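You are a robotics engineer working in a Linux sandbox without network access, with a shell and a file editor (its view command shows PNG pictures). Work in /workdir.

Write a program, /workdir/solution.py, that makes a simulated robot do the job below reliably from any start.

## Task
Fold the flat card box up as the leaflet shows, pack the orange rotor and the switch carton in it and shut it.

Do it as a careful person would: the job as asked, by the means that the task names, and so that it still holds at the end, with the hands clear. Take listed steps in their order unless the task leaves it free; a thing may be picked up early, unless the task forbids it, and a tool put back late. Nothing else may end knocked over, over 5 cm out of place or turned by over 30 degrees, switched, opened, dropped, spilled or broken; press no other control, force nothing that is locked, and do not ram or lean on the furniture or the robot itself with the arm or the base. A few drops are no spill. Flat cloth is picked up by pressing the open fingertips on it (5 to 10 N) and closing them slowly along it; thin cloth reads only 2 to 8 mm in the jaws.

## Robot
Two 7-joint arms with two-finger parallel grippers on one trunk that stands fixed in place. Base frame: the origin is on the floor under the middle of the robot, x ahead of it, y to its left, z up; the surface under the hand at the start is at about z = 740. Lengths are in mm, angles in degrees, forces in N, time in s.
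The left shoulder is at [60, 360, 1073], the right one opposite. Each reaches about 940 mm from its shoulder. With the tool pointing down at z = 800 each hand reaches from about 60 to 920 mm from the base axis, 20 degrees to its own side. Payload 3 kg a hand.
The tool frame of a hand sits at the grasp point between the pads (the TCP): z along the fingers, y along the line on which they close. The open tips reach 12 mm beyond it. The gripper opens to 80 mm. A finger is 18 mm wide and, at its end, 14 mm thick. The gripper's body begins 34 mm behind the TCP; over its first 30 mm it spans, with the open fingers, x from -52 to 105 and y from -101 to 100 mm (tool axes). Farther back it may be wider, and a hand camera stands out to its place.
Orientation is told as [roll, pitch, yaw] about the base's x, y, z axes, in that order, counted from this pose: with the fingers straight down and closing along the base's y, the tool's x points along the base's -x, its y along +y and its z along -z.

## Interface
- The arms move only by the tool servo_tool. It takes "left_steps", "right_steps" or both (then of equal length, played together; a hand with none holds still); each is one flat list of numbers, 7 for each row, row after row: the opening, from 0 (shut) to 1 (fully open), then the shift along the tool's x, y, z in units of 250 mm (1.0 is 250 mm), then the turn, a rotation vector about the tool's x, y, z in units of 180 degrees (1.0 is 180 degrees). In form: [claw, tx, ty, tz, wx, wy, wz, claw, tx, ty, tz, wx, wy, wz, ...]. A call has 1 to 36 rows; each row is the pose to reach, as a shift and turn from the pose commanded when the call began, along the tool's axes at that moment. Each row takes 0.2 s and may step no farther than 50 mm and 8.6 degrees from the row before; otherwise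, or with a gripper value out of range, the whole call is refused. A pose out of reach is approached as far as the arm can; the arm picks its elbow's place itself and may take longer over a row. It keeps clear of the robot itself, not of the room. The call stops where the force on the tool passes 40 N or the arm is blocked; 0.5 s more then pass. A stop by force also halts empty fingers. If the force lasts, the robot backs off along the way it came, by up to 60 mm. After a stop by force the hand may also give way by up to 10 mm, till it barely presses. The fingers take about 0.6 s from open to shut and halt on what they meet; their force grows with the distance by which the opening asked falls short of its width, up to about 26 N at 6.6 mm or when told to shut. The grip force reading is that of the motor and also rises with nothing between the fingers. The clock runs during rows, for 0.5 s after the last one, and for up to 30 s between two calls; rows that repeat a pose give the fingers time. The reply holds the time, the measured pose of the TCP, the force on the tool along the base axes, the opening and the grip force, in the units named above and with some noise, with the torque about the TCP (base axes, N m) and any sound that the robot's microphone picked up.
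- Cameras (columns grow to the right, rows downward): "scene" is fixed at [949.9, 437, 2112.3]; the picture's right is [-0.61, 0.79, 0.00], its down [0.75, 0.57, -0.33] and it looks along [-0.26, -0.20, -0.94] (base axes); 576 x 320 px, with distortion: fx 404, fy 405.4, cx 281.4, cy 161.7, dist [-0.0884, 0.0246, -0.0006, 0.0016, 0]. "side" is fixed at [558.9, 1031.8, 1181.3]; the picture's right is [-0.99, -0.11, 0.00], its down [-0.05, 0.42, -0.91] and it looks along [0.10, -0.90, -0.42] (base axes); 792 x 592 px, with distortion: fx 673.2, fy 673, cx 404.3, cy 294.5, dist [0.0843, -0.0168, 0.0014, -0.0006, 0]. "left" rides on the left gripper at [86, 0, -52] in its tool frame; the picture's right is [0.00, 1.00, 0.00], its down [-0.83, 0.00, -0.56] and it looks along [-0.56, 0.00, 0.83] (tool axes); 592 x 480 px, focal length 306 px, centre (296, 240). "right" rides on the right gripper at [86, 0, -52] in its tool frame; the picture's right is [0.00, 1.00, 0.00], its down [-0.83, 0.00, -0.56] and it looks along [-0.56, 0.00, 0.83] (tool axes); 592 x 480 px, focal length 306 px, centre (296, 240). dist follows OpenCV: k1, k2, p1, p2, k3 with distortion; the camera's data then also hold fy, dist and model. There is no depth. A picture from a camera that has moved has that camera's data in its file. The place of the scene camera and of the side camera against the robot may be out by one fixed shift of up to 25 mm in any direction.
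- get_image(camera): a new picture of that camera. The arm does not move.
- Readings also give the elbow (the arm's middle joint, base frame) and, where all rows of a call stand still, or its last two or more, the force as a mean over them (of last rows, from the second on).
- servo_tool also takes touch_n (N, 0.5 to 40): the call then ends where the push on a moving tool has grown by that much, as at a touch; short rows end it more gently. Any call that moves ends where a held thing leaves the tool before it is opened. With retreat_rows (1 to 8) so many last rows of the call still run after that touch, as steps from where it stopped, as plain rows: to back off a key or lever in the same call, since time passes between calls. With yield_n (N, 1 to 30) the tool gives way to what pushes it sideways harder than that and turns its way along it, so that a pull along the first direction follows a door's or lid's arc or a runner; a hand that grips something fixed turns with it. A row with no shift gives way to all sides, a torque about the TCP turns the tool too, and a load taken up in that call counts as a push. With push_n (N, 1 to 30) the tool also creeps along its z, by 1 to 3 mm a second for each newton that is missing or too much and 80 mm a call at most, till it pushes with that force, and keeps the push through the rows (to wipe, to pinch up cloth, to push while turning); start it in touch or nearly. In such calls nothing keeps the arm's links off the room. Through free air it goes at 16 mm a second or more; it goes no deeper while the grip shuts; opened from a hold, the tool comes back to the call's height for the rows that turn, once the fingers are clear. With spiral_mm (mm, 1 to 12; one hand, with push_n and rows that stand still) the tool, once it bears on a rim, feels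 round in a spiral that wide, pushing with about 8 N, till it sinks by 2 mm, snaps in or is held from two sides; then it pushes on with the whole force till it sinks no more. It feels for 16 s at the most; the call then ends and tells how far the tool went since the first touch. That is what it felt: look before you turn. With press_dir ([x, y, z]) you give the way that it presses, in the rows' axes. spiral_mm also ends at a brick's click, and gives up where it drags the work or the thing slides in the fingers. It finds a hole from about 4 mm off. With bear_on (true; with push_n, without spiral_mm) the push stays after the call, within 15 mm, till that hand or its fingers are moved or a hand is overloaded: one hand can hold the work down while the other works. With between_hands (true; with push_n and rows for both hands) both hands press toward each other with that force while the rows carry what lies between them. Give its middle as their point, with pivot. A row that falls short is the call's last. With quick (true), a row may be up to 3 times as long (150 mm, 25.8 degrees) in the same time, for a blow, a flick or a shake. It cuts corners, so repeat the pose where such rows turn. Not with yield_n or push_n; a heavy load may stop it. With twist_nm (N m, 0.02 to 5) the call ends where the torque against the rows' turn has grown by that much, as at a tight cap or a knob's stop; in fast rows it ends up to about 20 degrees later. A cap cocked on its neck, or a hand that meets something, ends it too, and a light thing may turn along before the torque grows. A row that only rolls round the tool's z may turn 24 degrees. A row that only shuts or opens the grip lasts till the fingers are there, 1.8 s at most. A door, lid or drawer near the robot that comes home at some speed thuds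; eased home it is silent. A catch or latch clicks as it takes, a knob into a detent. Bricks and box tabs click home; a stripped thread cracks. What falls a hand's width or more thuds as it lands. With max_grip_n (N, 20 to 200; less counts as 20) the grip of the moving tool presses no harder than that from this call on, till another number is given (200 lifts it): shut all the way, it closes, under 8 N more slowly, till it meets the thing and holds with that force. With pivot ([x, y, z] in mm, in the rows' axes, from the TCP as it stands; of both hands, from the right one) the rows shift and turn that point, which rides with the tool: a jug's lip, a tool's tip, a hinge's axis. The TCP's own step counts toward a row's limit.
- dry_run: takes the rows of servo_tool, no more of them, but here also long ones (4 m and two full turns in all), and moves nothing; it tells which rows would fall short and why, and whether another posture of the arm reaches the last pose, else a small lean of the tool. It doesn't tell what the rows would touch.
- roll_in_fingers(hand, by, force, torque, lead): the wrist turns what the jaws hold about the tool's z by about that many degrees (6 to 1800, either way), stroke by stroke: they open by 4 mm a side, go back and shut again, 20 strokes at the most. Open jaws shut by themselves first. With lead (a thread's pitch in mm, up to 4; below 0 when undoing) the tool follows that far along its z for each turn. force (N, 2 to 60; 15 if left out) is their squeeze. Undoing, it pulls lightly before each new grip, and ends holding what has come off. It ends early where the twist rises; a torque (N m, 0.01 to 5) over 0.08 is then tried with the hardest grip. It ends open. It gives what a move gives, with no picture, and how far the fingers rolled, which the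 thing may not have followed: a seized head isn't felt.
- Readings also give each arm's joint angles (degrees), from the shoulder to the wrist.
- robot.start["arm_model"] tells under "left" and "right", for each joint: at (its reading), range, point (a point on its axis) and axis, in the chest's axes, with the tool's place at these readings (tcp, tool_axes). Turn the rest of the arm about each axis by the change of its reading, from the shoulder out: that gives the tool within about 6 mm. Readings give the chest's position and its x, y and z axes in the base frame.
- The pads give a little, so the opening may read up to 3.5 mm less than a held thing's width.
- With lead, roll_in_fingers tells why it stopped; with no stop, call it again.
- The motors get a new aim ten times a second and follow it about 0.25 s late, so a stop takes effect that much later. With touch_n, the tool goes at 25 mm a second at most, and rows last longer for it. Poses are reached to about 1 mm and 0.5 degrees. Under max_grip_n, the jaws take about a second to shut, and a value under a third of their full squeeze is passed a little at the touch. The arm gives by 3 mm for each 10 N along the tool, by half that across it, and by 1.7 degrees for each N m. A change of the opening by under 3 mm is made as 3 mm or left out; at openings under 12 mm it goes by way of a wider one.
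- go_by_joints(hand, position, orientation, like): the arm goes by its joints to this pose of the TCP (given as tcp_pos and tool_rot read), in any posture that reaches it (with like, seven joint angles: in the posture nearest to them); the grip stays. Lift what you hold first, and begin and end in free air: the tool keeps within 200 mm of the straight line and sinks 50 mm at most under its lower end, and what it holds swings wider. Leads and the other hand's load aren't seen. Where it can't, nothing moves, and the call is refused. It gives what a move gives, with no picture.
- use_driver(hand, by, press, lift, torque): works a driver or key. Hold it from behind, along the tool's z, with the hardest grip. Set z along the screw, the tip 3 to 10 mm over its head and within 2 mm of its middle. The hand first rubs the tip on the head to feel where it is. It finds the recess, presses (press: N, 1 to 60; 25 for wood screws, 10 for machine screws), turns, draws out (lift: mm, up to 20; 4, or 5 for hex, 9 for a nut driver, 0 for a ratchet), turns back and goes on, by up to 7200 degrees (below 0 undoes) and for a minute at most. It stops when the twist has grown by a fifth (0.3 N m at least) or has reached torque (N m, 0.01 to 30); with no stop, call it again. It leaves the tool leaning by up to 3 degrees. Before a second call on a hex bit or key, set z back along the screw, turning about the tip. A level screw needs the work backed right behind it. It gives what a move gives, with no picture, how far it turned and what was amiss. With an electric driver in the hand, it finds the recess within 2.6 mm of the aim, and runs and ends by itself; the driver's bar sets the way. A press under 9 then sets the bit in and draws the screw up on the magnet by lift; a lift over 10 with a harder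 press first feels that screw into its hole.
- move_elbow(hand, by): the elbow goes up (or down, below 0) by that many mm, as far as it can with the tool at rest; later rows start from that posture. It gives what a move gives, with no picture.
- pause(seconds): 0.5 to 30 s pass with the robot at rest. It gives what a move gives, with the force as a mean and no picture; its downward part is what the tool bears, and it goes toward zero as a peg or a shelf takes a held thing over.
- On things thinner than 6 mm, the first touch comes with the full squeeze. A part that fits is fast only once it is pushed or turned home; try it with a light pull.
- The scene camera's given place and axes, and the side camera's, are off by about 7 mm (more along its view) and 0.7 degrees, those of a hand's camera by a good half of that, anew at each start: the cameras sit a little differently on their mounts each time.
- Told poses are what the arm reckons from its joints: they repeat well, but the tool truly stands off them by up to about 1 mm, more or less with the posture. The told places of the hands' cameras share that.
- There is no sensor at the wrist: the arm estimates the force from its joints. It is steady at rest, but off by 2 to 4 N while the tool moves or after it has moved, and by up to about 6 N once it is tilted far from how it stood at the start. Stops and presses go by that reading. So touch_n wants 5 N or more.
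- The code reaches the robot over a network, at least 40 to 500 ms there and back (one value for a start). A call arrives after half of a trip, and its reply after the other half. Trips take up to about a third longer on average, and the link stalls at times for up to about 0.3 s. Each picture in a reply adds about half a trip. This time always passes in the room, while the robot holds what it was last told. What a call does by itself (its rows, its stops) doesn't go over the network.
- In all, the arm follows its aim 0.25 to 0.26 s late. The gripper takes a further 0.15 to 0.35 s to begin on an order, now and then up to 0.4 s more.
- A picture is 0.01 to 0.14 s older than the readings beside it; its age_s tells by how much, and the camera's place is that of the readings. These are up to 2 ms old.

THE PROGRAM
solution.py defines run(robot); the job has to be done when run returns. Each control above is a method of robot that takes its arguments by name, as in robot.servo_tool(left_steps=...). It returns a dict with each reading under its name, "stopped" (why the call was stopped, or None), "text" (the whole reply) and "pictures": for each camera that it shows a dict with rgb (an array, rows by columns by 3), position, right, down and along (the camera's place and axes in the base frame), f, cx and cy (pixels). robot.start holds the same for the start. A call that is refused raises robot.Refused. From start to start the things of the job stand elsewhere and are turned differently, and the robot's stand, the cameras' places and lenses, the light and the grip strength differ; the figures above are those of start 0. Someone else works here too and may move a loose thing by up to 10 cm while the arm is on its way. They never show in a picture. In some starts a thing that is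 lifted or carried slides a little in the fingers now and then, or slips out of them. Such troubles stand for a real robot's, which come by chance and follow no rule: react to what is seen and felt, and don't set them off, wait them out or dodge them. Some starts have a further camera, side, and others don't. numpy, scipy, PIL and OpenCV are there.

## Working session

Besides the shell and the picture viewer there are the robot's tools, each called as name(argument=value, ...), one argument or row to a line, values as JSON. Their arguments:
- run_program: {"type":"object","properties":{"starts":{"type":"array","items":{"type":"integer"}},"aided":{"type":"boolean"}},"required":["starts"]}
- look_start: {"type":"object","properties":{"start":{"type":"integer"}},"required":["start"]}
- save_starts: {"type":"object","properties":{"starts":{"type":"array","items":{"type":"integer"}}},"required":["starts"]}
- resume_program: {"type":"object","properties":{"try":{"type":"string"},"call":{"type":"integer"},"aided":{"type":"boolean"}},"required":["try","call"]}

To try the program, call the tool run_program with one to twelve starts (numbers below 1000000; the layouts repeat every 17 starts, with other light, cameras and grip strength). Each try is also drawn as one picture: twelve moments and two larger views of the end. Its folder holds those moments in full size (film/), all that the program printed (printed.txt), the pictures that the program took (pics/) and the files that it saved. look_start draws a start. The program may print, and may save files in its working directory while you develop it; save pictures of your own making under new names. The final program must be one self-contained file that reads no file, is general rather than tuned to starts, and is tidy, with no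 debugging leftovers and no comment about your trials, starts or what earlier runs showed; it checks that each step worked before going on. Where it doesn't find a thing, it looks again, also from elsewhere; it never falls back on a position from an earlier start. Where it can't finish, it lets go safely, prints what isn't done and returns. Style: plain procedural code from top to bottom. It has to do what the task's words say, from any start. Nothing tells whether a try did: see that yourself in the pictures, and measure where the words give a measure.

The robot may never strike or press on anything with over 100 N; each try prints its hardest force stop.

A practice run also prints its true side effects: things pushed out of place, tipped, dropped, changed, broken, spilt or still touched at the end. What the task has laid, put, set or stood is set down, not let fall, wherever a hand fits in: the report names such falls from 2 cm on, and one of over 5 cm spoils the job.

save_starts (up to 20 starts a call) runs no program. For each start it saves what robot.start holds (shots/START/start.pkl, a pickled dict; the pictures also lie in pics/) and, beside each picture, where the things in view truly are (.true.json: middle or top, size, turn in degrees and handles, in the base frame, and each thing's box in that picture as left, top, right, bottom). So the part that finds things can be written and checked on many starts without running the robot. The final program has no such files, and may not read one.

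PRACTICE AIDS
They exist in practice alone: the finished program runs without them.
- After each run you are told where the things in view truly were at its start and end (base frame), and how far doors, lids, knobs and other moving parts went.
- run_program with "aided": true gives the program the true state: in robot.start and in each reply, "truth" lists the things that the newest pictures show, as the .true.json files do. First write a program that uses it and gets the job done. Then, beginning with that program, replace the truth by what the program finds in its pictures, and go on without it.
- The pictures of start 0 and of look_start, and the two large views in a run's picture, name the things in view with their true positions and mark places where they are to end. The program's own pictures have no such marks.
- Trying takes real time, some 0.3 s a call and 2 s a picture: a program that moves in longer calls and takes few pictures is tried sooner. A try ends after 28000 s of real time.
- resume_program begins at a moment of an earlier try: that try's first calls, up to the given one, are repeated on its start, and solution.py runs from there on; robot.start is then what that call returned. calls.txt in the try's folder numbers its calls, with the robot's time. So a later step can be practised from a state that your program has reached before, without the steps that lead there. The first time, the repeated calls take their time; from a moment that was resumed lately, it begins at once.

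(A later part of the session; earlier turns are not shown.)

resume_program(
  try="039_start1",
  call=253,
  aided=true,
)

```text
start 1: the program ran to its end; ended at 618 s after 52 calls; force stops 0; side effects: spares front is still touched; spares inner is still touched; picture: runs/041_start1/film.png
truly, at the start (base frame, mm): flat card box middle [599.0, 76.0, 741.0], turned 0.0 degrees; orange rotor middle [602.0, -228.0, 749.0], turned -91.0 degrees; flat card box inside top [599.0, 77.0, 743.0], turned 0.0 degrees; switch carton middle [424.0, -190.0, 749.0], turned -151.0 degrees; flat card box left side middle [481.0, 76.0, 741.0], turned to 0.0 degrees (shut 90.0, open 0.0); flat card box inner wall middle [598.0, -97.0, 741.0], turned to -0.0 degrees (shut 90.0, open 0.0); flat card box left back ear middle [482.0, 189.0, 741.0], turned to 0.0 degrees (shut 90.0, open 0.0); flat card box back wall middle [600.0, 189.0, 741.0], turned to -0.0 degrees (shut 90.0, open 0.0); flat card box wall top middle [599.0, -68.0, 741.0], turned to -0.0 degrees (shut 90.0, open 0.0); flat card box left front ear middle [481.0, -36.0, 741.0], turned to -0.0 degrees (shut 90.0, open 0.0); flat card box front wall middle [599.0, -38.0, 741.0], turned to -0.0 degrees (shut 90.0, open 0.0); flat card box left lid wing middle [493.0, 301.0, 741.0], turned to 0.0 degrees (shut 90.0, open 0.0); flat card box right side middle [717.0, 75.0, 741.0], turned to 0.0 degrees (shut 90.0, open 0.0); flat card box lid middle [600.0, 297.0, 741.0], turned to 0.0 degrees (shut 90.0, open 0.0); flat card box right back ear middle [718.0, 188.0, 741.0], turned to 0.0 degrees (shut 90.0, open 0.0); flat card box right front ear middle [717.0, -38.0, 741.0], turned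 to -0.0 degrees (shut 90.0, open 0.0)
truly, at the end (base frame, mm): flat card box middle [541.0, 77.0, 742.0], turned 1.0 degrees; orange rotor middle [602.0, -228.0, 749.0], turned -91.0 degrees; flat card box inside top [541.0, 79.0, 743.0], turned 1.0 degrees; switch carton middle [424.0, -190.0, 749.0], turned -151.0 degrees; flat card box inner wall middle [542.0, -3.0, 769.0], turned to 91.9 degrees (shut 90.0, open 0.0); flat card box front wall middle [542.0, -10.0, 768.0], turned to 89.6 degrees (shut 90.0, open 0.0); flat card box wall top middle [542.0, -6.0, 795.0], turned to 88.6 degrees (shut 90.0, open 0.0); flat card box lid flap middle [537.0, 327.0, 882.0], turned to 93.8 degrees (shut 90.0, open 0.0); flat card box right side middle [632.0, 78.0, 768.0], turned to 90.7 degrees (shut 90.0, open 0.0); flat card box left side middle [450.0, 76.0, 768.0], turned to 90.9 degrees (shut 90.0, open 0.0); flat card box lid middle [538.0, 274.0, 819.0], turned to -0.5 degrees (shut 90.0, open 0.0); flat card box right lid wing middle [629.0, 267.0, 837.0], turned to 77.5 degrees (shut 90.0, open 0.0); flat card box left lid wing middle [446.0, 264.0, 837.0], turned to 77.5 degrees (shut 90.0, open 0.0); flat card box right back ear middle [601.0, 160.0, 768.0], turned to 93.0 degrees (shut 90.0, open 0.0); flat card box left back ear middle [478.0, 158.0, 768.0], turned to 92.1 degrees (shut 90.0, open 0.0); flat card box back wall middle [539.0, 185.0, 757.0], turned to 35.3 degrees (shut 90.0, open 0.0)
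truly, parts that move: flat card box left side turns from 90 (shut) to 0 (open) degrees: 0 at the start, 0 to 90.9 on the way, 90.9 at the end; flat card box inner wall turns from 90 (shut) to 0 (open) degrees: -0 at the start, -0 to 92 on the way, 91.9 at the end; flat card box left back ear turns from 90 (shut) to 0 (open) degrees: 0 at the start, 0 to 168 on the way, 92.1 at the end; flat card box back wall turns from 90 (shut) to 0 (open) degrees: -0 at the start, -2.2 to 90.6 on the way, 35.3 at the end; flat card box wall top turns from 90 (shut) to 0 (open) degrees: -0 at the start, -0 to 88.9 on the way, 88.6 at the end; flat card box left front ear turns from 90 (shut) to 0 (open) degrees: -0 at the start, -0 to -0 on the way, -0 at the end; flat card box front wall turns from 90 (shut) to 0 (open) degrees: -0 at the start, -0 to 90.4 on the way, 89.6 at the end; flat card box left lid wing turns from 90 (shut) to 0 (open) degrees: 0 at the start, 0 to 77.6 on the way, 77.5 at the end
```

```bash
cd /workdir; dev/L; dev/sides
```

```text
/workdir/runs/041_start1
anchor t=538 R -1 -77 62.1 F 0 -2.8 13.7 | 1 -1 y2 Ls=90 Rs=91 LB=82 RB=81 fw=90 wt=88 iw=91 flap=94 Lw=78 Rw=78
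 in t=546 L 89 61 21.9 F -0.3 1.9 0.3 w56 | 1 -1 y2 RB=137
 pinch t=550 L 88 53 21.9 F -0.9 3.2 -1.3 w11 | 1 -1 y2 RB=170
 out t=554 L 83 113 22.2 F -0.1 3.8 -0.8 w46 | -0 0 y2 RB=93
 in t=562 L -86 61 21.9 F -0.1 3.4 0.9 w56 | -0 0 y2 LB=134
 pinch t=565 L -87 53 21.7 F -1.6 2.5 1.2 w11 | 1 0 y2 LB=168
 out t=569 L -81 113 21.4 F -0.2 2.9 1.1 w46 | 3 -1 y1 LB=92
ears t=573 L -7 251 111.0 F -0.8 1.8 0.6 R -1 -77 62.1 F 1.8 -2.1 15.1 | -0 -0 y1 
grip t=585 R -1 -83 25.0 F 1.2 -1.5 0.7 w9 | -1 1 y1 
tilt t=592 R -0 -89 25.0 F 1.8 -1.6 -0.4 w9 | -0 -2 y1 t13 iw=92 bw=-2
under t=594 L 1 294 32.3 F -0.6 3.4 0.9 | -0 -2 y1 t13 flap=101
flat t=597 L 1 294 32.0 F -0.4 2.8 0.9 R 0 -83 24.9 F 0 -2.3 0.5 w9 | -0 1 y1 bw=8 lid=7 flap=94
p1 t=600 L 1 234 132.8 F -0.6 2.9 -1.5 | -0 1 y1 t1 bw=33 lid=14
p2 45 30 t=603 L 1 168 167.6 F 0.6 3.9 -0.1 | -1 1 y1 t1 bw=57 lid=12
p2 60 30 t=606 L 1 120 150.6 F -0.2 4.5 -1.0 | -0 1 y1 t1 bw=72 lid=10
p2 75 25 t=609 L 1 96 114.7 F -0.2 5.5 -0.7 | -0 1 y1 bw=84 lid=8
p2 90 15 t=612 L 1 86 81.6 F -1.1 7.9 0.7 | -0 -0 y1 bw=91 lid=10
rest t=617 L 0 327 93.7 F -0.6 1.1 -0.3 | -0 1 y1 bw=35 lid=-0
```

```bash
cd /workdir; ls; ls runs | tail -5; wc -l dev/*; cat dev/lib.py
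```

```text
dev
pics
runs
shots
solution.py
start0
037_start1
038_start1
039_start1
040_start1
041_start1
      2 dev/L
     31 dev/arm.py
     18 dev/kin.py
     14 dev/lay.py
    100 dev/lib.py
   3609 dev/m.png
   9032 dev/m0.png
   8035 dev/m1.png
      2 dev/mk
     20 dev/mont.py
     40 dev/ortho.py
      9 dev/sides
    215 dev/steps.py
     14 dev/summ.py
  21141 total
import numpy as np, cv2, json, pickle, time
from scipy.spatial.transform import Rotation as Rot
R0 = np.diag([-1.0, 1.0, -1.0])
S = {}
np.set_printoptions(precision=1, suppress=True, linewidth=200)
def rx(a): return Rot.from_euler('x', a, degrees=True).as_matrix()
def ry(a): return Rot.from_euler('y', a, degrees=True).as_matrix()
def rz(a): return Rot.from_euler('z', a, degrees=True).as_matrix()
def rpy2R(r): return Rot.from_euler('xyz', r, degrees=True).as_matrix() @ R0
def R2rpy(R): return Rot.from_matrix(R @ R0.T).as_euler('xyz', degrees=True)
def meas(h):
    r = S['last']; return np.array(r[h + '_tcp_pos'], float), rpy2R(r[h + '_tool_rot'])
def sync(h):
    S[h]['p'], S[h]['R'] = meas(h)
def init(robot):
    S['robot'] = robot; S['last'] = robot.start; S['T'] = {}
    for h in ('left', 'right'):
        S[h] = dict(g=min(1, max(0, robot.start[h + '_gripper_width'] / 80))); sync(h)
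        if S[h]['g'] < 0.01: S[h]['g'] = 0
    note(robot.start); setbox()
def note(r):
    if 'left_tcp_pos' in r: S['last'] = r
    for t in r.get('truth') or []: S['T'][t['name'].replace('flat card box ', '')] = t
    S['seen'] = [t['name'].replace('flat card box ', '') for t in r.get('truth') or []]
    return r
def setbox():
    T = S['T']; b = T['flat card box']; yaw = b['yaw']; c = np.array(b['centre'], float)
    ref = {'left side': (-91.5, 0), 'right side': (91.5, 0), 'front wall': (0, -86.5), 'back wall': (0, 86.5)}
    A = [(0, 0)] + [v for k, v in ref.items() if k in S['seen']]; Q = [c[:2]] + [T[k]['pivot'][:2] for k in ref if k in S['seen']]
    if len(A) >= 4:
        A = np.array(A, float); Q = np.array(Q, float); a = A - A.mean(0); q = Q - Q.mean(0)
        y = np.degrees(np.arctan2((a[:, 0] * q[:, 1] - a[:, 1] * q[:, 0]).sum(), (a * q).sum())); yaw = (y + yaw) / 2
        c = Q.mean(0) - rz(yaw)[:2, :2] @ A.mean(0)
    S['Bp'] = np.array([c[0], c[1], 740.0]); S['BR'] = rz(yaw)
def B(p): return S['Bp'] + S['BR'] @ np.array(p, float)
def toB(p): return S['BR'].T @ (np.array(p, float) - S['Bp'])
def pose(pt, R, off=(0, 0, 12), g=None):
    """tool pose that puts the tool point off at box point pt, R in box axes"""
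    Rw = S['BR'] @ R
    return (B(pt) - Rw @ np.array(off, float), Rw, g)
class Halt(Exception): pass
def go(left=None, right=None, step=40, rstep=8, hold=0, soft=False, **kw):
    W = {h: (w if isinstance(w, list) else [w]) for h, w in (('left', left), ('right', right)) if w is not None}
    n = max(len(w) for w in W.values())
    cur = {h: (S[h]['p'], S[h]['R'], S[h]['g']) for h in W}; seq = {h: [] for h in W}
    for i in range(n):
        seg = {}; m = 1
        for h, w in W.items():
            p0, Ra, g0 = cur[h]; p, R, g = w[min(i, len(w) - 1)]
            p = p0 if p is None else np.array(p, float); R = Ra if R is None else R; g = g0 if g is None else g
            rv = Rot.from_matrix(Ra.T @ R).as_rotvec(); seg[h] = (p0, Ra, p - p0, rv, g); cur[h] = (p, R, g)
            m = max(m, int(np.ceil(np.linalg.norm(p - p0) / step - 1e-6)), int(np.ceil(np.degrees(np.linalg.norm(rv)) / rstep - 1e-6)))
        for h, (p0, Ra, d, rv, g) in seg.items():
            seq[h] += [(p0 + d * k / m, Ra @ Rot.from_rotvec(rv * k / m).as_matrix(), g) for k in range(1, m + 1)]
    for h in W: seq[h] += [seq[h][-1]] * hold
    N = len(seq[h])
    for a in range(0, N, 36):
        args = {}
        for h in W:
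            c = S[h]; rows = []
            for p, R, g in seq[h][a:a + 36]:
                rows += [g] + list(c['R'].T @ (p - c['p']) / 250) + list(Rot.from_matrix(c['R'].T @ R).as_rotvec() / np.pi)
            args[h + '_steps'] = [float(x) for x in rows]
        r = note(S['robot'].servo_tool(**args, **kw)); clear()
        for h in W:
            S[h]['p'], S[h]['R'], S[h]['g'] = seq[h][a:a + 36][-1]
            if r['stopped'] or 'push_n' in kw or h + ' hand out of reach' in r['text']: sync(h)
        extra = [l for l in r['text'].split('\n') if not l.startswith(('left_', 'right_', 'chest', 'clock', 'left joints', 'right joints', 'stops so far'))]
        if extra: log('   >>', ' | '.join(extra).replace('the force on the tool changed by as much as was asked; the commanded pose now lies on the row'+chr(39)+'s line, as far along as the tool got','touch').replace(' hand out of reach, approached as far as the arm can','').replace('(the readings are from after the stop); the commanded pose is now the measured one','')[:160])
        if r['stopped']:
            for h in ('left', 'right'): sync(h)
        if r['stopped'] or 'out of reach' in r['text']:
            if 'held thing left' in r['text']: break
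            if not soft and 'touch_n' not in kw: st('HALT'); raise Halt(r['stopped'] or 'reach')
            break
    return r
def pic(c): return note(S['robot'].get_image(camera=c))
SHORT = {'left side': 'Ls', 'right side': 'Rs', 'left front ear': 'LF', 'right front ear': 'RF', 'left back ear': 'LB', 'right back ear': 'RB', 'front wall': 'fw', 'wall top': 'wt', 'inner wall': 'iw', 'back wall': 'bw', 'lid': 'lid', 'lid flap': 'flap', 'left lid wing': 'Lw', 'right lid wing': 'Rw'}
def st(tag, hands=('left', 'right')):
    r = S['last']; s = '%s t=%.0f ' % (tag, r['clock'])
    for h in hands:
        p, R = meas(h); s += '%s %.0f %.0f %.1f F %.1f %.1f %.1f%s ' % (h[0].upper(), *toB(p + R[:, 2] * 12), *F(h), ' w%.0f' % r[h + '_gripper_width'] if r[h + '_gripper_width'] > 1 else '')
    T = S['T']; b = T['flat card box']
    s += '| %.0f %.0f y%.0f%s ' % (*toB(b['centre'])[:2], b['yaw'], ' t%.0f' % b['tilt'] if b['tilt'] else '') + ' '.join('%s=%.0f' % (v, T[k]['now']) for k, v in SHORT.items() if k in S['seen'] and abs(T[k]['now'] - S.setdefault('shown', {}).get(k, 0)) > 0.9 and not S['shown'].update({k: T[k]['now']}))
    log(s)

def log(*a):
    with open('log.txt','a') as f: print(*a,file=f)
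def F(h): return S['BR'].T @ np.array(S['last'][h + '_wrist_force'])
def ang(k): return S['T'][k]['now']

def dry(left=None, right=None):
    args = {}
    for h, w in (('left', left), ('right', right)):
        if w is None: continue
        c = S[h]; rows = []
        for p, R, g in w:
            rows += [c['g'] if g is None else g] + list(c['R'].T @ (p - c['p']) / 250) + list(Rot.from_matrix(c['R'].T @ R).as_rotvec() / np.pi)
        args[h + '_steps'] = [float(x) for x in rows]
    return S['robot'].dry_run(**args)
```

```bash
cd /workdir; cat dev/steps.py; cat dev/mk dev/L dev/sides
```

```text
U, V, Z = np.eye(3)
def LV(t): return rx(-t) @ rz(-90) @ R0
def RV(t): return rx(t) @ rz(90) @ R0
def cs(a): return np.cos(np.radians(a)), np.sin(np.radians(a))
def tare(h): S[h]['f0'] = np.array(S['last'][h + '_wrist_force'], float)
def Ft(h): return S['BR'].T @ (np.array(S['last'][h + '_wrist_force']) - S[h]['f0'])
def at(h, off):
    p, R = meas(h); return toB(p + R @ np.array(off, float))
def shift(h, d, g=None, **kw): return go(**{h: (S[h]['p'] + S['BR'] @ np.array(d, float), None, g)}, **kw)
def mv(h, w, **kw): return go(**{h: w}, **kw)
def press(h, pt, R, off, n, g=None):
    pt = np.array(pt, float)
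    mv(h, pose(pt + 6 * Z, R, off, g), step=20, hold=2); tare(h)
    mv(h, pose(pt - n / 6 * Z - n / 14 * U, R, off), step=3, hold=1)
    for i in range(4):
        f = Ft(h)
        if abs(f[2] - n) < 3: break
        shift(h, [0, 0, np.clip((f[2] - n) / 3.4, -3, 3)], step=2, hold=1)


H2 = ('left', 'right')
OTHER = {'left': 'right', 'right': 'left'}
SG = {'left': 1, 'right': -1}
def VC(h, t): return LV(t) if h == 'left' else RV(t)
def toward(R, d, y): return y * np.sign(R[:, 1] @ d)
def both(ps, **kw): return go(**{h: [p[h] for p in ps] for h in H2}, **kw)
def hold(h, u, v, n=26, z=60):
    R = VC(h, 20)
    mv(h, pose([u, v, z], R, (9, 0, 12), 1))
    press(h, [u, v, 3], R, (9, 0, 12), n); st('hold', [h])
def rise(h, z=100):
    p = S[h]['p'].copy(); p[2] = 740 + z; mv(h, (p, None, None))
def side_pose(h, u, z, v=20, g=None):
    R = VC(h, 20); s = SG[h]
    return pose([s * u, s * v, z], R, (9, toward(R, -s * U, 12), 12), g)
def lift_side(h):
    s = SG[h]; o = OTHER[h]
    go(**{o: pose([-s * 10, -s * 45, 90], VC(o, 20), (9, 0, 12), 1), h: side_pose(h, 149, 90, g=0)})
    hold(o, -s * 10, -s * 45); setbox()
    mv(h, side_pose(h, 148, 6), step=20, hold=2); tare(h)
    u, z = 148, 1
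    mv(h, side_pose(h, u, z), step=3, hold=1)
    for i in range(12):
        f = Ft(h)
        if s * f[0] > 9 and i > 2: break
        z = max(-1.5, z + np.clip((f[2] - 2.5) / 4, -0.7, 2)); u -= 3
        mv(h, side_pose(h, u, z), step=1.5, hold=1)
    st('eng u%.0f z%.1f' % (u, z)); pre = 145 - u
    def P(a):
        c, sn = cs(a)
        return side_pose(h, 91.5 + 53.5 * c + 1.5 * sn - pre * np.interp(a, [0, 30, 70], [1, 1, 0.6]), z + 53.5 * sn - np.interp(a, [30, 70], [0, 3]))
    mv(h, [P(a) for a in (2, 4, 7, 10, 14, 18, 22, 26, 30, 35, 40, 45, 50, 55, 60, 65)], hold=1); st('a65')
    shift(h, [s * 35, 0, 3], step=6); st('rel', [h])
    rise(o); rise(h)
def squeeze_sides(top=136):
    setbox()
    def Q(a, r=43):
        c, s = cs(a)
        if a <= 90: u, z = 91.5 + 53.5 * c + 1.5 * s, 1.5 + 53.5 * s - 1.5 * c - (53.5 - r)
        else: u, z = 91.5 + r * c + 1.5 * s, 1.5 + r * s - 1.5 * c
        return {h: side_pose(h, u - np.interp(a, [30, 60], [0, 2]), z, g=0) for h in H2}
    go(**{h: side_pose(h, 152, 90, g=0) for h in H2})
    go(**{h: side_pose(h, 152, 17) for h in H2}, step=25)
    go(**{h: side_pose(h, 140, 17) for h in H2}, step=4); st('q0')
    for aa in (range(35, 61, 5), range(65, 91, 5), range(95, 121, 5), range(124, top + 1, 4)):
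        both([Q(a) for a in aa], hold=1); st('q%d' % aa[-1])
    note(S['robot'].pause(seconds=3))
    both([Q(a) for a in range(top - 6, 89, -8)])
    go(**{h: side_pose(h, 125, 46) for h in H2}, step=8); st('qrel')
    go(**{h: side_pose(h, 125, 110) for h in H2})
def fold_ear(h, s, again=False, wp=23):
    e = SG[h]; R = VC(h, 0); z = 21; w = 56
    def at_(du, dv, w, z=z):
        """middle of the jaws du inside the side's plane, dv beyond the ear's crease"""
        return pose([s * (91.5 - du), e * (83 + dv), z], R, g=w / 80)
    if again: mv(h, at_(42 - w / 2 - 7, 30, w, 90)); mv(h, at_(42 - w / 2 - 7, 30, w), step=25)
    else: mv(h, at_(4, 46, w, 90)); mv(h, at_(4, 46, w), step=25)
    def Bp(b, rho=46):
        c, sn = cs(b); return at_(rho * sn + w / 2 + 7, rho * c, w)
    for bb in (range(-20, 41, 10), range(50, 101, 10)) * (not again):
        mv(h, [Bp(b) for b in bb], hold=1); st(' b%d' % bb[-1], [h])
    if not again: mv(h, [at_(42 + w / 2 + 7, 66, w), at_(42 - w / 2 - 7, 66, w)], step=20); st(' swap', [h])
    mv(h, [at_(42 - w / 2 - 7, 30, w), at_(40 - w / 2, 10, w), at_(38 - w / 2, -10, w), at_(32 - w / 2, -22, w)], step=8, hold=1); st(' in', [h])
    mv(h, at_(12, -28, 40), hold=2)
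    mv(h, at_(wp / 2 - 1.5, -30, wp), hold=4); st(' pinch', [h])
    mv(h, at_(10, -28, 46), hold=3)
    mv(h, [at_(10, -10, 46), at_(10, 30, 46)], step=10); st(' out', [h])
    rise(h, 90)

def creep(h, P, n, d0, want, zmin=-1.5, step=3):
    """P(d, z): pose with the finger d outside the edge; n: outward direction"""
    mv(h, P(d0, 6), step=20, hold=2); tare(h)
    d, z = d0, 1
    mv(h, P(d, z), step=3, hold=1)
    for i in range(12):
        f = Ft(h)
        if f @ n > want and d < -2: break
        z = max(zmin, z + np.clip((f[2] - 2.5) / 4, -0.7, 2)); d -= step
        mv(h, P(d, z), step=1.5, hold=1)
    st('eng d%.0f z%.1f' % (d, z)); return d, z
def A(v, z, t=0, w=0): return pose([0, v, z], rx(t) @ R0, (0, w / 2 + (14 if w else 12), 12), w / 80)
def Bf(v, z, t, w): return pose([0, v, z], rx(t) @ R0, (0, -w / 2, 12), w / 80)
def chain(t1, t2, t3, r):
    a = np.cumsum([t1, t2, t3]); c, s = cs(a)
    return -86.5 - c @ [53.1, 6.9, r] - 1.5 * s[2], 1.5 + s @ [53.1, 6.9, r] - 1.5 * c[2]
def hold_ears(n=22):
    h = 'left'; R = LV(15); P = lambda z, w: pose([0, 87, z], R, g=w / 80)
    mv(h, P(100, 80)); mv(h, P(68, 80), step=20, hold=2); tare(h)
    z = 55
    mv(h, P(z, 80), step=2, hold=1); st('ears', [h])
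    for w in (74, 68, 62, 56, 52):
        z += np.clip((Ft(h)[2] - 14) / 3.4, -3, 2)
        mv(h, P(z, w), step=1.5, hold=3); st(' draw', [h])
    for i in range(5):
        f = Ft(h)
        if abs(f[2] - n) < 3: break
        shift(h, [-0.5 if i == 0 else 0, 0, np.clip((f[2] - n) / 3.4, -4, 3)], step=1.5, hold=1); st(' press', [h])
def front0():
    h = 'right'
    go(left=pose([0, 87, 110], LV(15), g=1), right=A(-202, 100))
    hold_ears(); setbox()
    return creep(h, lambda d, z: A(-198 - d, z, -2), -V, 4, 6, step=2)
def front1(d, z):
    h = 'right'; R = ['right']
    def lift(t, pre, dz, lean):
        v, zz = chain(t, .5 * t, .5 * t, 51.5)
        return A(v + pre, zz + dz, lean)
    mv(h, [lift(t, -d, z, -2 if t < 17 else 0) for t in (1, 2, 4, 6, 8, 10, 12, 14, 16, 19, 22, 25, 28, 31, 34)], hold=1); st('t34', R)
    mv(h, [lift(t, -d * (t - 10) / 24, z, 0) for t in (30, 26, 22, 18, 14, 10)] + [A(-208, 22, 0)], hold=1); st('back', R)
    mv(h, [A(-208, 5, 0), A(-198, 6, 0), A(-194, 10, 0)], step=5, hold=1); st('re', R)
    for tt in ([10, 13, 16, 20, 24], [28, 32, 36, 40, 43, 46]):
        mv(h, [lift(t, 3, -12, min(8, t / 3)) for t in tt], hold=1); st('t%d' % tt[-1], R)
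    if ang('front wall') < 25: raise Halt('lost')
def front2():
    h = 'right'; R = ['right']; W = 42
    o = np.array([-85.5, 54.6])
    def C(psi, r): return o + r * np.array(cs(psi)) + 1.5 * np.array(cs(psi + 90))
    mv(h, [A(-115, 92, 8, w) for w in (0, 7, 14, 21, 28, 35, W) for k in range(2)], step=8, hold=2); st('opened', R)
    mv(h, [A(-100, 96, 10, W), A(*C(80, 43), 12, W)], step=8, hold=1); st('r80', R)
    mv(h, [A(*C(65, 43), 16, W), A(*C(45, 43), 22, W)], step=5, hold=1); st('psi45', R)
    mv(h, A(*C(25, 45), 26, W), step=5, hold=1); st('psi25', R)
    for v, zz, t, w in ((-90, 46, 20, W), (-89, 43, 14, W), (-88.5, 37, 8, W), (-88, 30, 4, 38), (-88, 24, 0, 30), (-88, 20, 0, 22), (-88, 18, 0, 14), (-88, 20, 0, 0)):
        if w == 0: mv(h, pose([0, -83, 18], R0, g=0), hold=5)
        else: mv(h, Bf(v, zz, t, w), step=3, hold=2)
        st('B z%d w%d' % (zz, w), R)
    pic('side')
    mv(h, pose([0, -83, 18], R0, g=.4), hold=5); st('open', R); rise(h, 110); st('up', R)

def hold_lid(v=178, n=26):
    R = RV(12)
    mv('right', pose([0, v, 120], R, (9, 0, 12), 50 / 80)); mv('right', pose([0, v, 60], R, (9, 0, 12)), step=20)
    press('right', [0, v, 3], R, (9, 0, 12), n); st('hold', ['right'])
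def fold_over(h, R, off, c, n, L, top, name, rest=0):
    c = np.array(c, float)
    P = lambda a, z: pose(c + a * n + z * Z, R, off, 0)
    mv(h, P(L + 4, 90))
    if rest < 6:
        d, z = creep(h, lambda d, z: P(L + d, z), n, 4, 8)
        Q = lambda a, p: P(L * cs(a)[0] + 1.5 * cs(a)[1] + p, z + L * cs(a)[1])
        mv(h, [Q(a, d) for a in (2, 4, 7, 10, 14, 18, 22, 26, 30)], hold=1); st('a30', [h])
        mv(h, [Q(24, d / 2), Q(18, 0), Q(12, 6)], hold=1); st('back', [h]); rest = 9
    z0 = max(1.0, L * cs(rest)[1] - 7)
    mv(h, [P(L + 5, z0 + 4), P(L + 4, z0)], step=20)
    def Q(a):
        co, s = cs(a); r = np.interp(a, [60, 100], [L - 7, L - 9]); p = np.interp(a, [0, 30, 70, 90], [4, 4, 2, 0])
        if a <= 90: return P(L * co + 1.5 * s - p, max(1, L * s - (L - r)))
        return P(r * co + 1.5 * s, 1.5 + r * s - 1.5 * co)
    mv(h, Q(rest), step=3, hold=1); st('re', [h])
    mv(h, [Q(a) for a in np.linspace(rest + 3, 45, int((45 - rest) / 5) + 1)], hold=1); st('a45', [h])
    if ang(name) < 20: raise Halt('slip')
    mv(h, [Q(a) for a in range(50, min(top, 90) + 1, 5)], hold=1); st('a90', [h])
    if top > 90:
        mv(h, [Q(a) for a in np.linspace(97, top, 10)], hold=3); st('top', [h])
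        mv(h, [Q(a) for a in np.linspace(top - 10, 80, 6)])
    shift(h, 30 * n, step=8); rise(h, 100); st('rel', [h])
def wings(top=150):
    for s, name in ((1, 'right lid wing'), (-1, 'left lid wing')):
        R = LV(18)
        fold_over('left', R, (9, toward(R, -s * U, 12), 12), [s * 87, 270, 0], s * U, 45, top, name)
def flap(top=182):
    mv('left', pose([0, 370, 100], LV(0))); 
    fold_over('left', R0, (0, -12, 12), [0, 302.4, 0], V, 45, 70, 'lid flap')
    mv('left', pose([0, 360, 100], LV(10))); 
    fold_over('left', LV(10), (-9, 0, 12), [0, 302.4, 0], V, 45, top, 'lid flap', rest=34)
def grip_front():
    h = 'right'; rise(h, 120)
    mv(h, pose([0, -60, 120], RV(0), g=.4)); mv(h, pose([0, -83, 100], R0)); mv(h, pose([0, -83, 25], R0), step=20)
    mv(h, pose([0, -83, 25], R0, g=0), hold=4); st('grip', [h])
def lidpt(bw, lid, s, out=1.5):
    return np.array([0, 86.5, 1.5]) + np.array([0, *(53 * np.array(cs(bw)) + s * np.array(cs(bw + lid)) + out * np.array(cs(bw + lid - 90)))])
def pinch_lift(f=98, top=40):
    h = 'left'
    def G(bw, fl, r, g): return pose(lidpt(bw, 0, 162.9, 0) + r * np.array([0, *cs(bw + fl)]), rx(bw + fl - 90) @ R0, (0, 0, 12), g)
    mv(h, G(0, f, 90, .4)); mv(h, G(0, f, 24, .4), step=15); mv(h, G(0, f, 24, 0), hold=4); st('pinch', [h])
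    mv(h, [G(b, f - b / 5, 24, 0) for b in np.linspace(4, top, 10)], hold=1); st('lift', [h])
    mv(h, [G(b, f, 24, 0) for b in np.linspace(top - 5, 18, 4)], hold=1)
    mv(h, G(18, f, 24, .4), hold=3); mv(h, G(18, f, 80, .4), step=15); st('free', [h])
def K(p, lean, back=0): return pose(np.array(p) - back * np.array([0, cs(lean)[1], cs(lean)[0]]), LV(lean), (-9, 0, 12), 0)
def tray(t, z=25, g=0):
    o = np.array([0, -88, 0.0]); return pose(o + rx(t) @ (np.array([0, -83, z]) - o), rx(t) @ R0, g=g)
def raise_lid():
    h = 'left'; L = [h]
    mv(h, K([0, 335, 90], 35)); mv(h, K([0, 335, 30], 35), step=20)
    mv('right', [tray(t) for t in (3, 6, 9, 12, 14)], hold=1); st('tilt', ['right']); pic('side')
    mv(h, K(lidpt(10, 5, 163), 35, 18), step=10, hold=1); st('under', L)
    mv('right', [tray(t) for t in (12, 9, 6, 3, 0)], hold=1); pic('side'); st('flat')
    mv(h, [K(lidpt(b, .67 * b, 163), 40, 18) for b in (14, 18, 22, 26, 30)], hold=1); pic('side'); st('p1', L)
    for b, l, s, lean in ((45, 30, 140, 50), (60, 30, 110, 55), (75, 25, 70, 55), (90, 15, 35, 55)):
        mv(h, K(lidpt(b, l, s), lean), step=10, hold=1); pic('side'); st('p2 %d %d' % (b, l), L)
    mv(h, [K([0, 200, 80], 55), K([0, 320, 100], 45)], step=15); pic('side'); st('rest', L)

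def press_front(n=15):
    h = 'right'; R = RV(45); rise(h, 110)
    mv(h, pose([0, -100, 110], RV(0), g=0)); mv(h, pose([0, -84, 100], R, (9, 0, 12)))
    press(h, [0, -84, 56], R, (9, 0, 12), n); st('anchor', [h])
#!/bin/bash
cd /workdir; cat dev/lib.py dev/arm.py dev/steps.py > solution.py; cat >> solution.py
#!/bin/bash
d=$(ls -d /workdir/runs/* | tail -1); echo $d; cat $d/log.txt | sed 's/  */ /g; s/-0\.0/0/g'
#!/bin/bash
cd /workdir; d=$(ls -d runs/* | tail -1); python3 - $d ${1:-8} <<'F'
import sys,glob
from PIL import Image
fs=sorted(glob.glob(sys.argv[1]+'/pics/*side.png'))[-int(sys.argv[2]):]
m=Image.new('RGB',(min(4,len(fs))*330,(len(fs)+3)//4*300))
for i,f in enumerate(fs): m.paste(Image.open(f).crop((250,100,580,400)),(i%4*330,i//4*300))
m.save('dev/m.png')
F
```

```bash
cd /workdir; cat dev/arm.py dev/kin.py; cat runs/041_start1/log.txt | tail -20; tail -3 runs/041_start1/calls.txt; ls runs/041_start1 runs/041_start1/pics; tail -30 solution.py
```

```text
AM = {'left': {'at': [22.4, -3.34, 4.91, 120.94, 0.4, 62.33, 27.03], 'point': [[60.0, 360.0, 0.0], [60.0, 360.0, 0.0], [43.0, 367.0, 315.5], [116.2, 329.2, 320.3], [452.7, 156.1, 215.4], [452.7, 156.1, 215.4], [531.1, 115.8, 108.5]], 'axis': [[0.0, 0.0, -1.0], [0.3811, 0.9245, 0.0], [0.0539, -0.0222, -0.9983], [0.4587, 0.8886, 0.005], [-0.7885, 0.4044, 0.4635], [0.4558, 0.8901, -0.0012], [-0.0004, 0.0015, 1.0]], 'tcp': [531.1, 115.6, 8.5], 'tool_axes': [[-1.0, 0.0016, -0.0004], [0.0016, 1.0, -0.0015], [0.0004, -0.0015, -1.0]]}, 'right': {'at': [2.9, -10.7, 4.22, 139.84, 1.01, 50.85, 6.4], 'point': [[60.0, -360.0, 0.0], [60.0, -360.0, 0.0], [1.4, -363.0, 310.5], [81.8, -352.8, 325.8], [429.3, -312.3, 147.2], [429.3, -312.3, 147.2], [516.7, -302.4, 40.2]], 'axis': [[0.0, 0.0, 1.0], [-0.0507, 0.9987, 0.0],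 [-0.1855, -0.0094, 0.9826], [-0.1228, 0.9923, -0.0137], [0.7705, 0.0866, -0.6315], [-0.1117, 0.9937, 0.0], [-0.0001, 0.0, -1.0]], 'tcp': [516.7, -302.4, -59.8], 'tool_axes': [[-1.0, -0.0002, 0.0001], [-0.0002, 1.0, 0.0], [-0.0001, 0.0, -1.0]]}}
def fk(h, q):
    m = AM[h]; Rr = np.eye(3); t = np.zeros(3); P = []; A = []
    for p, a, d in zip(m['point'], m['axis'], np.array(q) - m['at']):
        p = np.array(p); a = np.array(a); P.append(Rr @ p + t); A.append(Rr @ a)
        Q = Rot.from_rotvec(a * np.radians(d)).as_matrix(); t = t + Rr @ (p - Q @ p); Rr = Rr @ Q
    o = np.array([0, 0, 1073.0])
    return np.array(P) + o, np.array(A), Rr @ np.array(m['tcp']) + t + o, Rr @ np.array(m['tool_axes']).T
def caps(h, q):
    P, A, p, R = fk(h, q); w = P[5]; b = A[5] * (1 if h == 'right' else -1); f = A[4] * np.sign(A[4] @ (w - P[3])); x, y, z = R.T
    return {'upper': (P[1], P[2], 65), 'elbow': (P[3] - 55 * A[3], P[3] + 55 * A[3], 58), 'fore': (w - 310 * f, w - 210 * f, 58), 'thin': (w - 200 * f + 70 * b, w + 80 * b, 32),
            'head': (w, w + 75 * b, 50), 'l6': (w, p - 207 * z, 48), 'l7': (p - 130 * z, p - 250 * z, 45), 'body': (p - 65 * z - 72 * y, p - 65 * z + 72 * y, 32),
            'block': (p - 50 * z - 38 * x, p - 110 * z - 38 * x, 16), 'cam': (p - 56 * z + 88 * x, p - 100 * z + 40 * x, 18)}
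def gap(ql, qr):
    a = caps('left', ql); b = caps('right', qr); s = np.linspace(0, 1, 14)[:, None]; best = []
    for i, (p0, p1, r) in a.items():
        for j, (q0, q1, t) in b.items():
            best.append((np.linalg.norm((p0 + s * (p1 - p0))[:, None] - (q0 + s * (q1 - q0))[None], axis=2).min() - r - t, i, j))
    return min(best)
def clear():
    r = S['last']; g = gap(r['left_joint angles'], r['right_joint angles'])
    with open('joints.txt', 'a') as f: print('%.0f' % r['clock'], r['left_joint angles'], r['right_joint angles'], '%.0f %s %s' % g, '%.0f %.0f' % (swivel('left'), swivel('right')), file=f)
    if g[0] < 25 and (g[0] < S.get('gap', 99) - 4 or g[1:] != S.get('who')): log('   gap %.0f %s-%s' % g); S['gap'] = g[0]; S['who'] = g[1:]
    if g[0] > 40: S['gap'] = 99
def swivel(h, q=None):
    if q is None: q = S['last'][h + '_joint angles']
    P, A, p, R = fk(h, q); ax = P[5] - P[1]; ax /= np.linalg.norm(ax); e = P[3] - P[1]; e -= ax * (e @ ax)
    up = np.array([0, 0, 1.]) - ax * ax[2]; up /= np.linalg.norm(up); out = np.cross(up, ax) * (1 if h == 'left' else -1)
    return np.degrees(np.arctan2(e @ out, e @ up))
def elbow(h, by):
    r = note(S['robot'].move_elbow(hand=h, by=by)); log('elbow', h, '%.0f' % swivel(h), r['text'][:80].split('\n')[0])
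exec(open('/workdir/dev/lib.py').read()); exec(open('/workdir/dev/arm.py').read()); exec(open('/workdir/dev/steps.py').read())
from scipy.optimize import least_squares
LIM={'left':[[-164,164],[-99,99],[-164,164],[6,174],[-164,164],[-33,179],[-209,119]]}
LIM['right']=LIM['left']
def swivel(h,q):
    P,A,p,R=fk(h,q); ax=P[5]-P[1]; ax/=np.linalg.norm(ax); e=P[3]-P[1]; e-=ax*(e@ax)
    up=np.array([0,0,1.])-ax*ax[2]; up/=np.linalg.norm(up); out=np.cross(up,ax)*(1 if h=='left' else -1)
    return np.degrees(np.arctan2(e@out,e@up))
def ik(h,w,sw=5):
    p,R,_=w
    def f(q):
        P,A,pp,RR=fk(h,q); return np.r_[pp-p,200*Rot.from_matrix(RR.T@R).as_rotvec(),(swivel(h,q)-sw)*.3]
    q0=[-10,25,20,110,0,45,-45] if h=='left' else [40,30,5,100,0,45,-45]
    r=least_squares(f,q0,bounds=np.array(LIM[h],float).T); return r.x,np.abs(r.fun[:6]).max()
def box(x,y,yaw=0): S['Bp']=np.array([x,y,740.]); S['BR']=rz(yaw)
def ev(l,r,sl=5,sr=5):
    ql,el=ik('left',l,sl); qr,er=ik('right',r,sr); g=gap(ql,qr)
    return '%4.0f %s-%s'%g+(' L!%.0f'%el if el>1 else '')+(' R!%.0f'%er if er>1 else '')
anchor t=538 R -1 -77 62.1 F -0.0 -2.8 13.7 | 1 -1 y2 Ls=90 Rs=91 LB=82 RB=81 fw=90 wt=88 iw=91 flap=94 Lw=78 Rw=78
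 in t=546 L 89 61 21.9 F -0.3 1.9 0.3 w56 | 1 -1 y2 RB=137
 pinch t=550 L 88 53 21.9 F -0.9 3.2 -1.3 w11 | 1 -1 y2 RB=170
 out t=554 L 83 113 22.2 F -0.1 3.8 -0.8 w46 | -0 0 y2 RB=93
 in t=562 L -86 61 21.9 F -0.1 3.4 0.9 w56 | -0 0 y2 LB=134
 pinch t=565 L -87 53 21.7 F -1.6 2.5 1.2 w11 | 1 0 y2 LB=168
 out t=569 L -81 113 21.4 F -0.2 2.9 1.1 w46 | 3 -1 y1 LB=92
ears t=573 L -7 251 111.0 F -0.8 1.8 0.6 R -1 -77 62.1 F 1.8 -2.1 15.1 | -0 -0 y1 
grip t=585 R -1 -83 25.0 F 1.2 -1.5 0.7 w9 | -1 1 y1 
tilt t=592 R -0 -89 25.0 F 1.8 -1.6 -0.4 w9 | -0 -2 y1 t13 iw=92 bw=-2
under t=594 L 1 294 32.3 F -0.6 3.4 0.9 | -0 -2 y1 t13 flap=101
flat t=597 L 1 294 32.0 F -0.4 2.8 0.9 R 0 -83 24.9 F -0.0 -2.3 0.5 w9 | -0 1 y1 bw=8 lid=7 flap=94
p1 t=600 L 1 234 132.8 F -0.6 2.9 -1.5 | -0 1 y1 t1 bw=33 lid=14
p2 45 30 t=603 L 1 168 167.6 F 0.6 3.9 -0.1 | -1 1 y1 t1 bw=57 lid=12
p2 60 30 t=606 L 1 120 150.6 F -0.2 4.5 -1.0 | -0 1 y1 t1 bw=72 lid=10
p2 75 25 t=609 L 1 96 114.7 F -0.2 5.5 -0.7 | -0 1 y1 bw=84 lid=8
p2 90 15 t=612 L 1 86 81.6 F -1.1 7.9 0.7 | -0 -0 y1 bw=91 lid=10
rest t=617 L 0 327 93.7 F -0.6 1.1 -0.3 | -0 1 y1 bw=35 lid=-0
303 612.1 s get_image
304 616.9 s servo_tool
305 617.4 s get_image
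runs/041_start1:
calls.txt
film
film.png
joints.txt
log.txt
pics
printed.txt
solution.py

runs/041_start1/pics:
315_scene.json
315_scene.png
343_scene.json
343_scene.png
352_side.json
352_side.png
355_side.json
355_side.png
357_side.json
357_side.png
359_side.json
359_side.png
362_side.json
362_side.png
364_side.json
364_side.png
366_side.json
366_side.png
368_side.json
368_side.png
    mv(h, G(0, f, 90, .4)); mv(h, G(0, f, 24, .4), step=15); mv(h, G(0, f, 24, 0), hold=4); st('pinch', [h])
    mv(h, [G(b, f - b / 5, 24, 0) for b in np.linspace(4, top, 10)], hold=1); st('lift', [h])
    mv(h, [G(b, f, 24, 0) for b in np.linspace(top - 5, 18, 4)], hold=1)
    mv(h, G(18, f, 24, .4), hold=3); mv(h, G(18, f, 80, .4), step=15); st('free', [h])
def K(p, lean, back=0): return pose(np.array(p) - back * np.array([0, cs(lean)[1], cs(lean)[0]]), LV(lean), (-9, 0, 12), 0)
def tray(t, z=25, g=0):
    o = np.array([0, -88, 0.0]); return pose(o + rx(t) @ (np.array([0, -83, z]) - o), rx(t) @ R0, g=g)
def raise_lid():
    h = 'left'; L = [h]
    mv(h, K([0, 335, 90], 35)); mv(h, K([0, 335, 30], 35), step=20)
    mv('right', [tray(t) for t in (3, 6, 9, 12, 14)], hold=1); st('tilt', ['right']); pic('side')
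    mv(h, K(lidpt(10, 5, 163), 35, 18), step=10, hold=1); st('under', L)
    mv('right', [tray(t) for t in (12, 9, 6, 3, 0)], hold=1); pic('side'); st('flat')
    mv(h, [K(lidpt(b, .67 * b, 163), 40, 18) for b in (14, 18, 22, 26, 30)], hold=1); pic('side'); st('p1', L)
    for b, l, s, lean in ((45, 30, 140, 50), (60, 30, 110, 55), (75, 25, 70, 55), (90, 15, 35, 55)):
        mv(h, K(lidpt(b, l, s), lean), step=10, hold=1); pic('side'); st('p2 %d %d' % (b, l), L)
    mv(h, [K([0, 200, 80], 55), K([0, 320, 100], 45)], step=15); pic('side'); st('rest', L)

def press_front(n=15):
    h = 'right'; R = RV(45); rise(h, 110)
    mv(h, pose([0, -100, 110], RV(0), g=0)); mv(h, pose([0, -84, 100], R, (9, 0, 12)))
    press(h, [0, -84, 56], R, (9, 0, 12), n); st('anchor', [h])
def run(robot):
    init(robot); h='right'; R=[h]
    try:
        pic('scene'); setbox(); mv('right', tray(0,g=.4), step=3, hold=3); press_front()
        mv('left', pose([0,200,110], LV(0), g=.7))
        fold_ear('left', 1, True, 11); fold_ear('left', -1, True, 11); mv('left', pose([0,250,110], LV(0), g=0))
        pic('scene'); setbox(); st('ears'); grip_front(); raise_lid()
    except Halt as e: log('halt', e); pic('side')
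```

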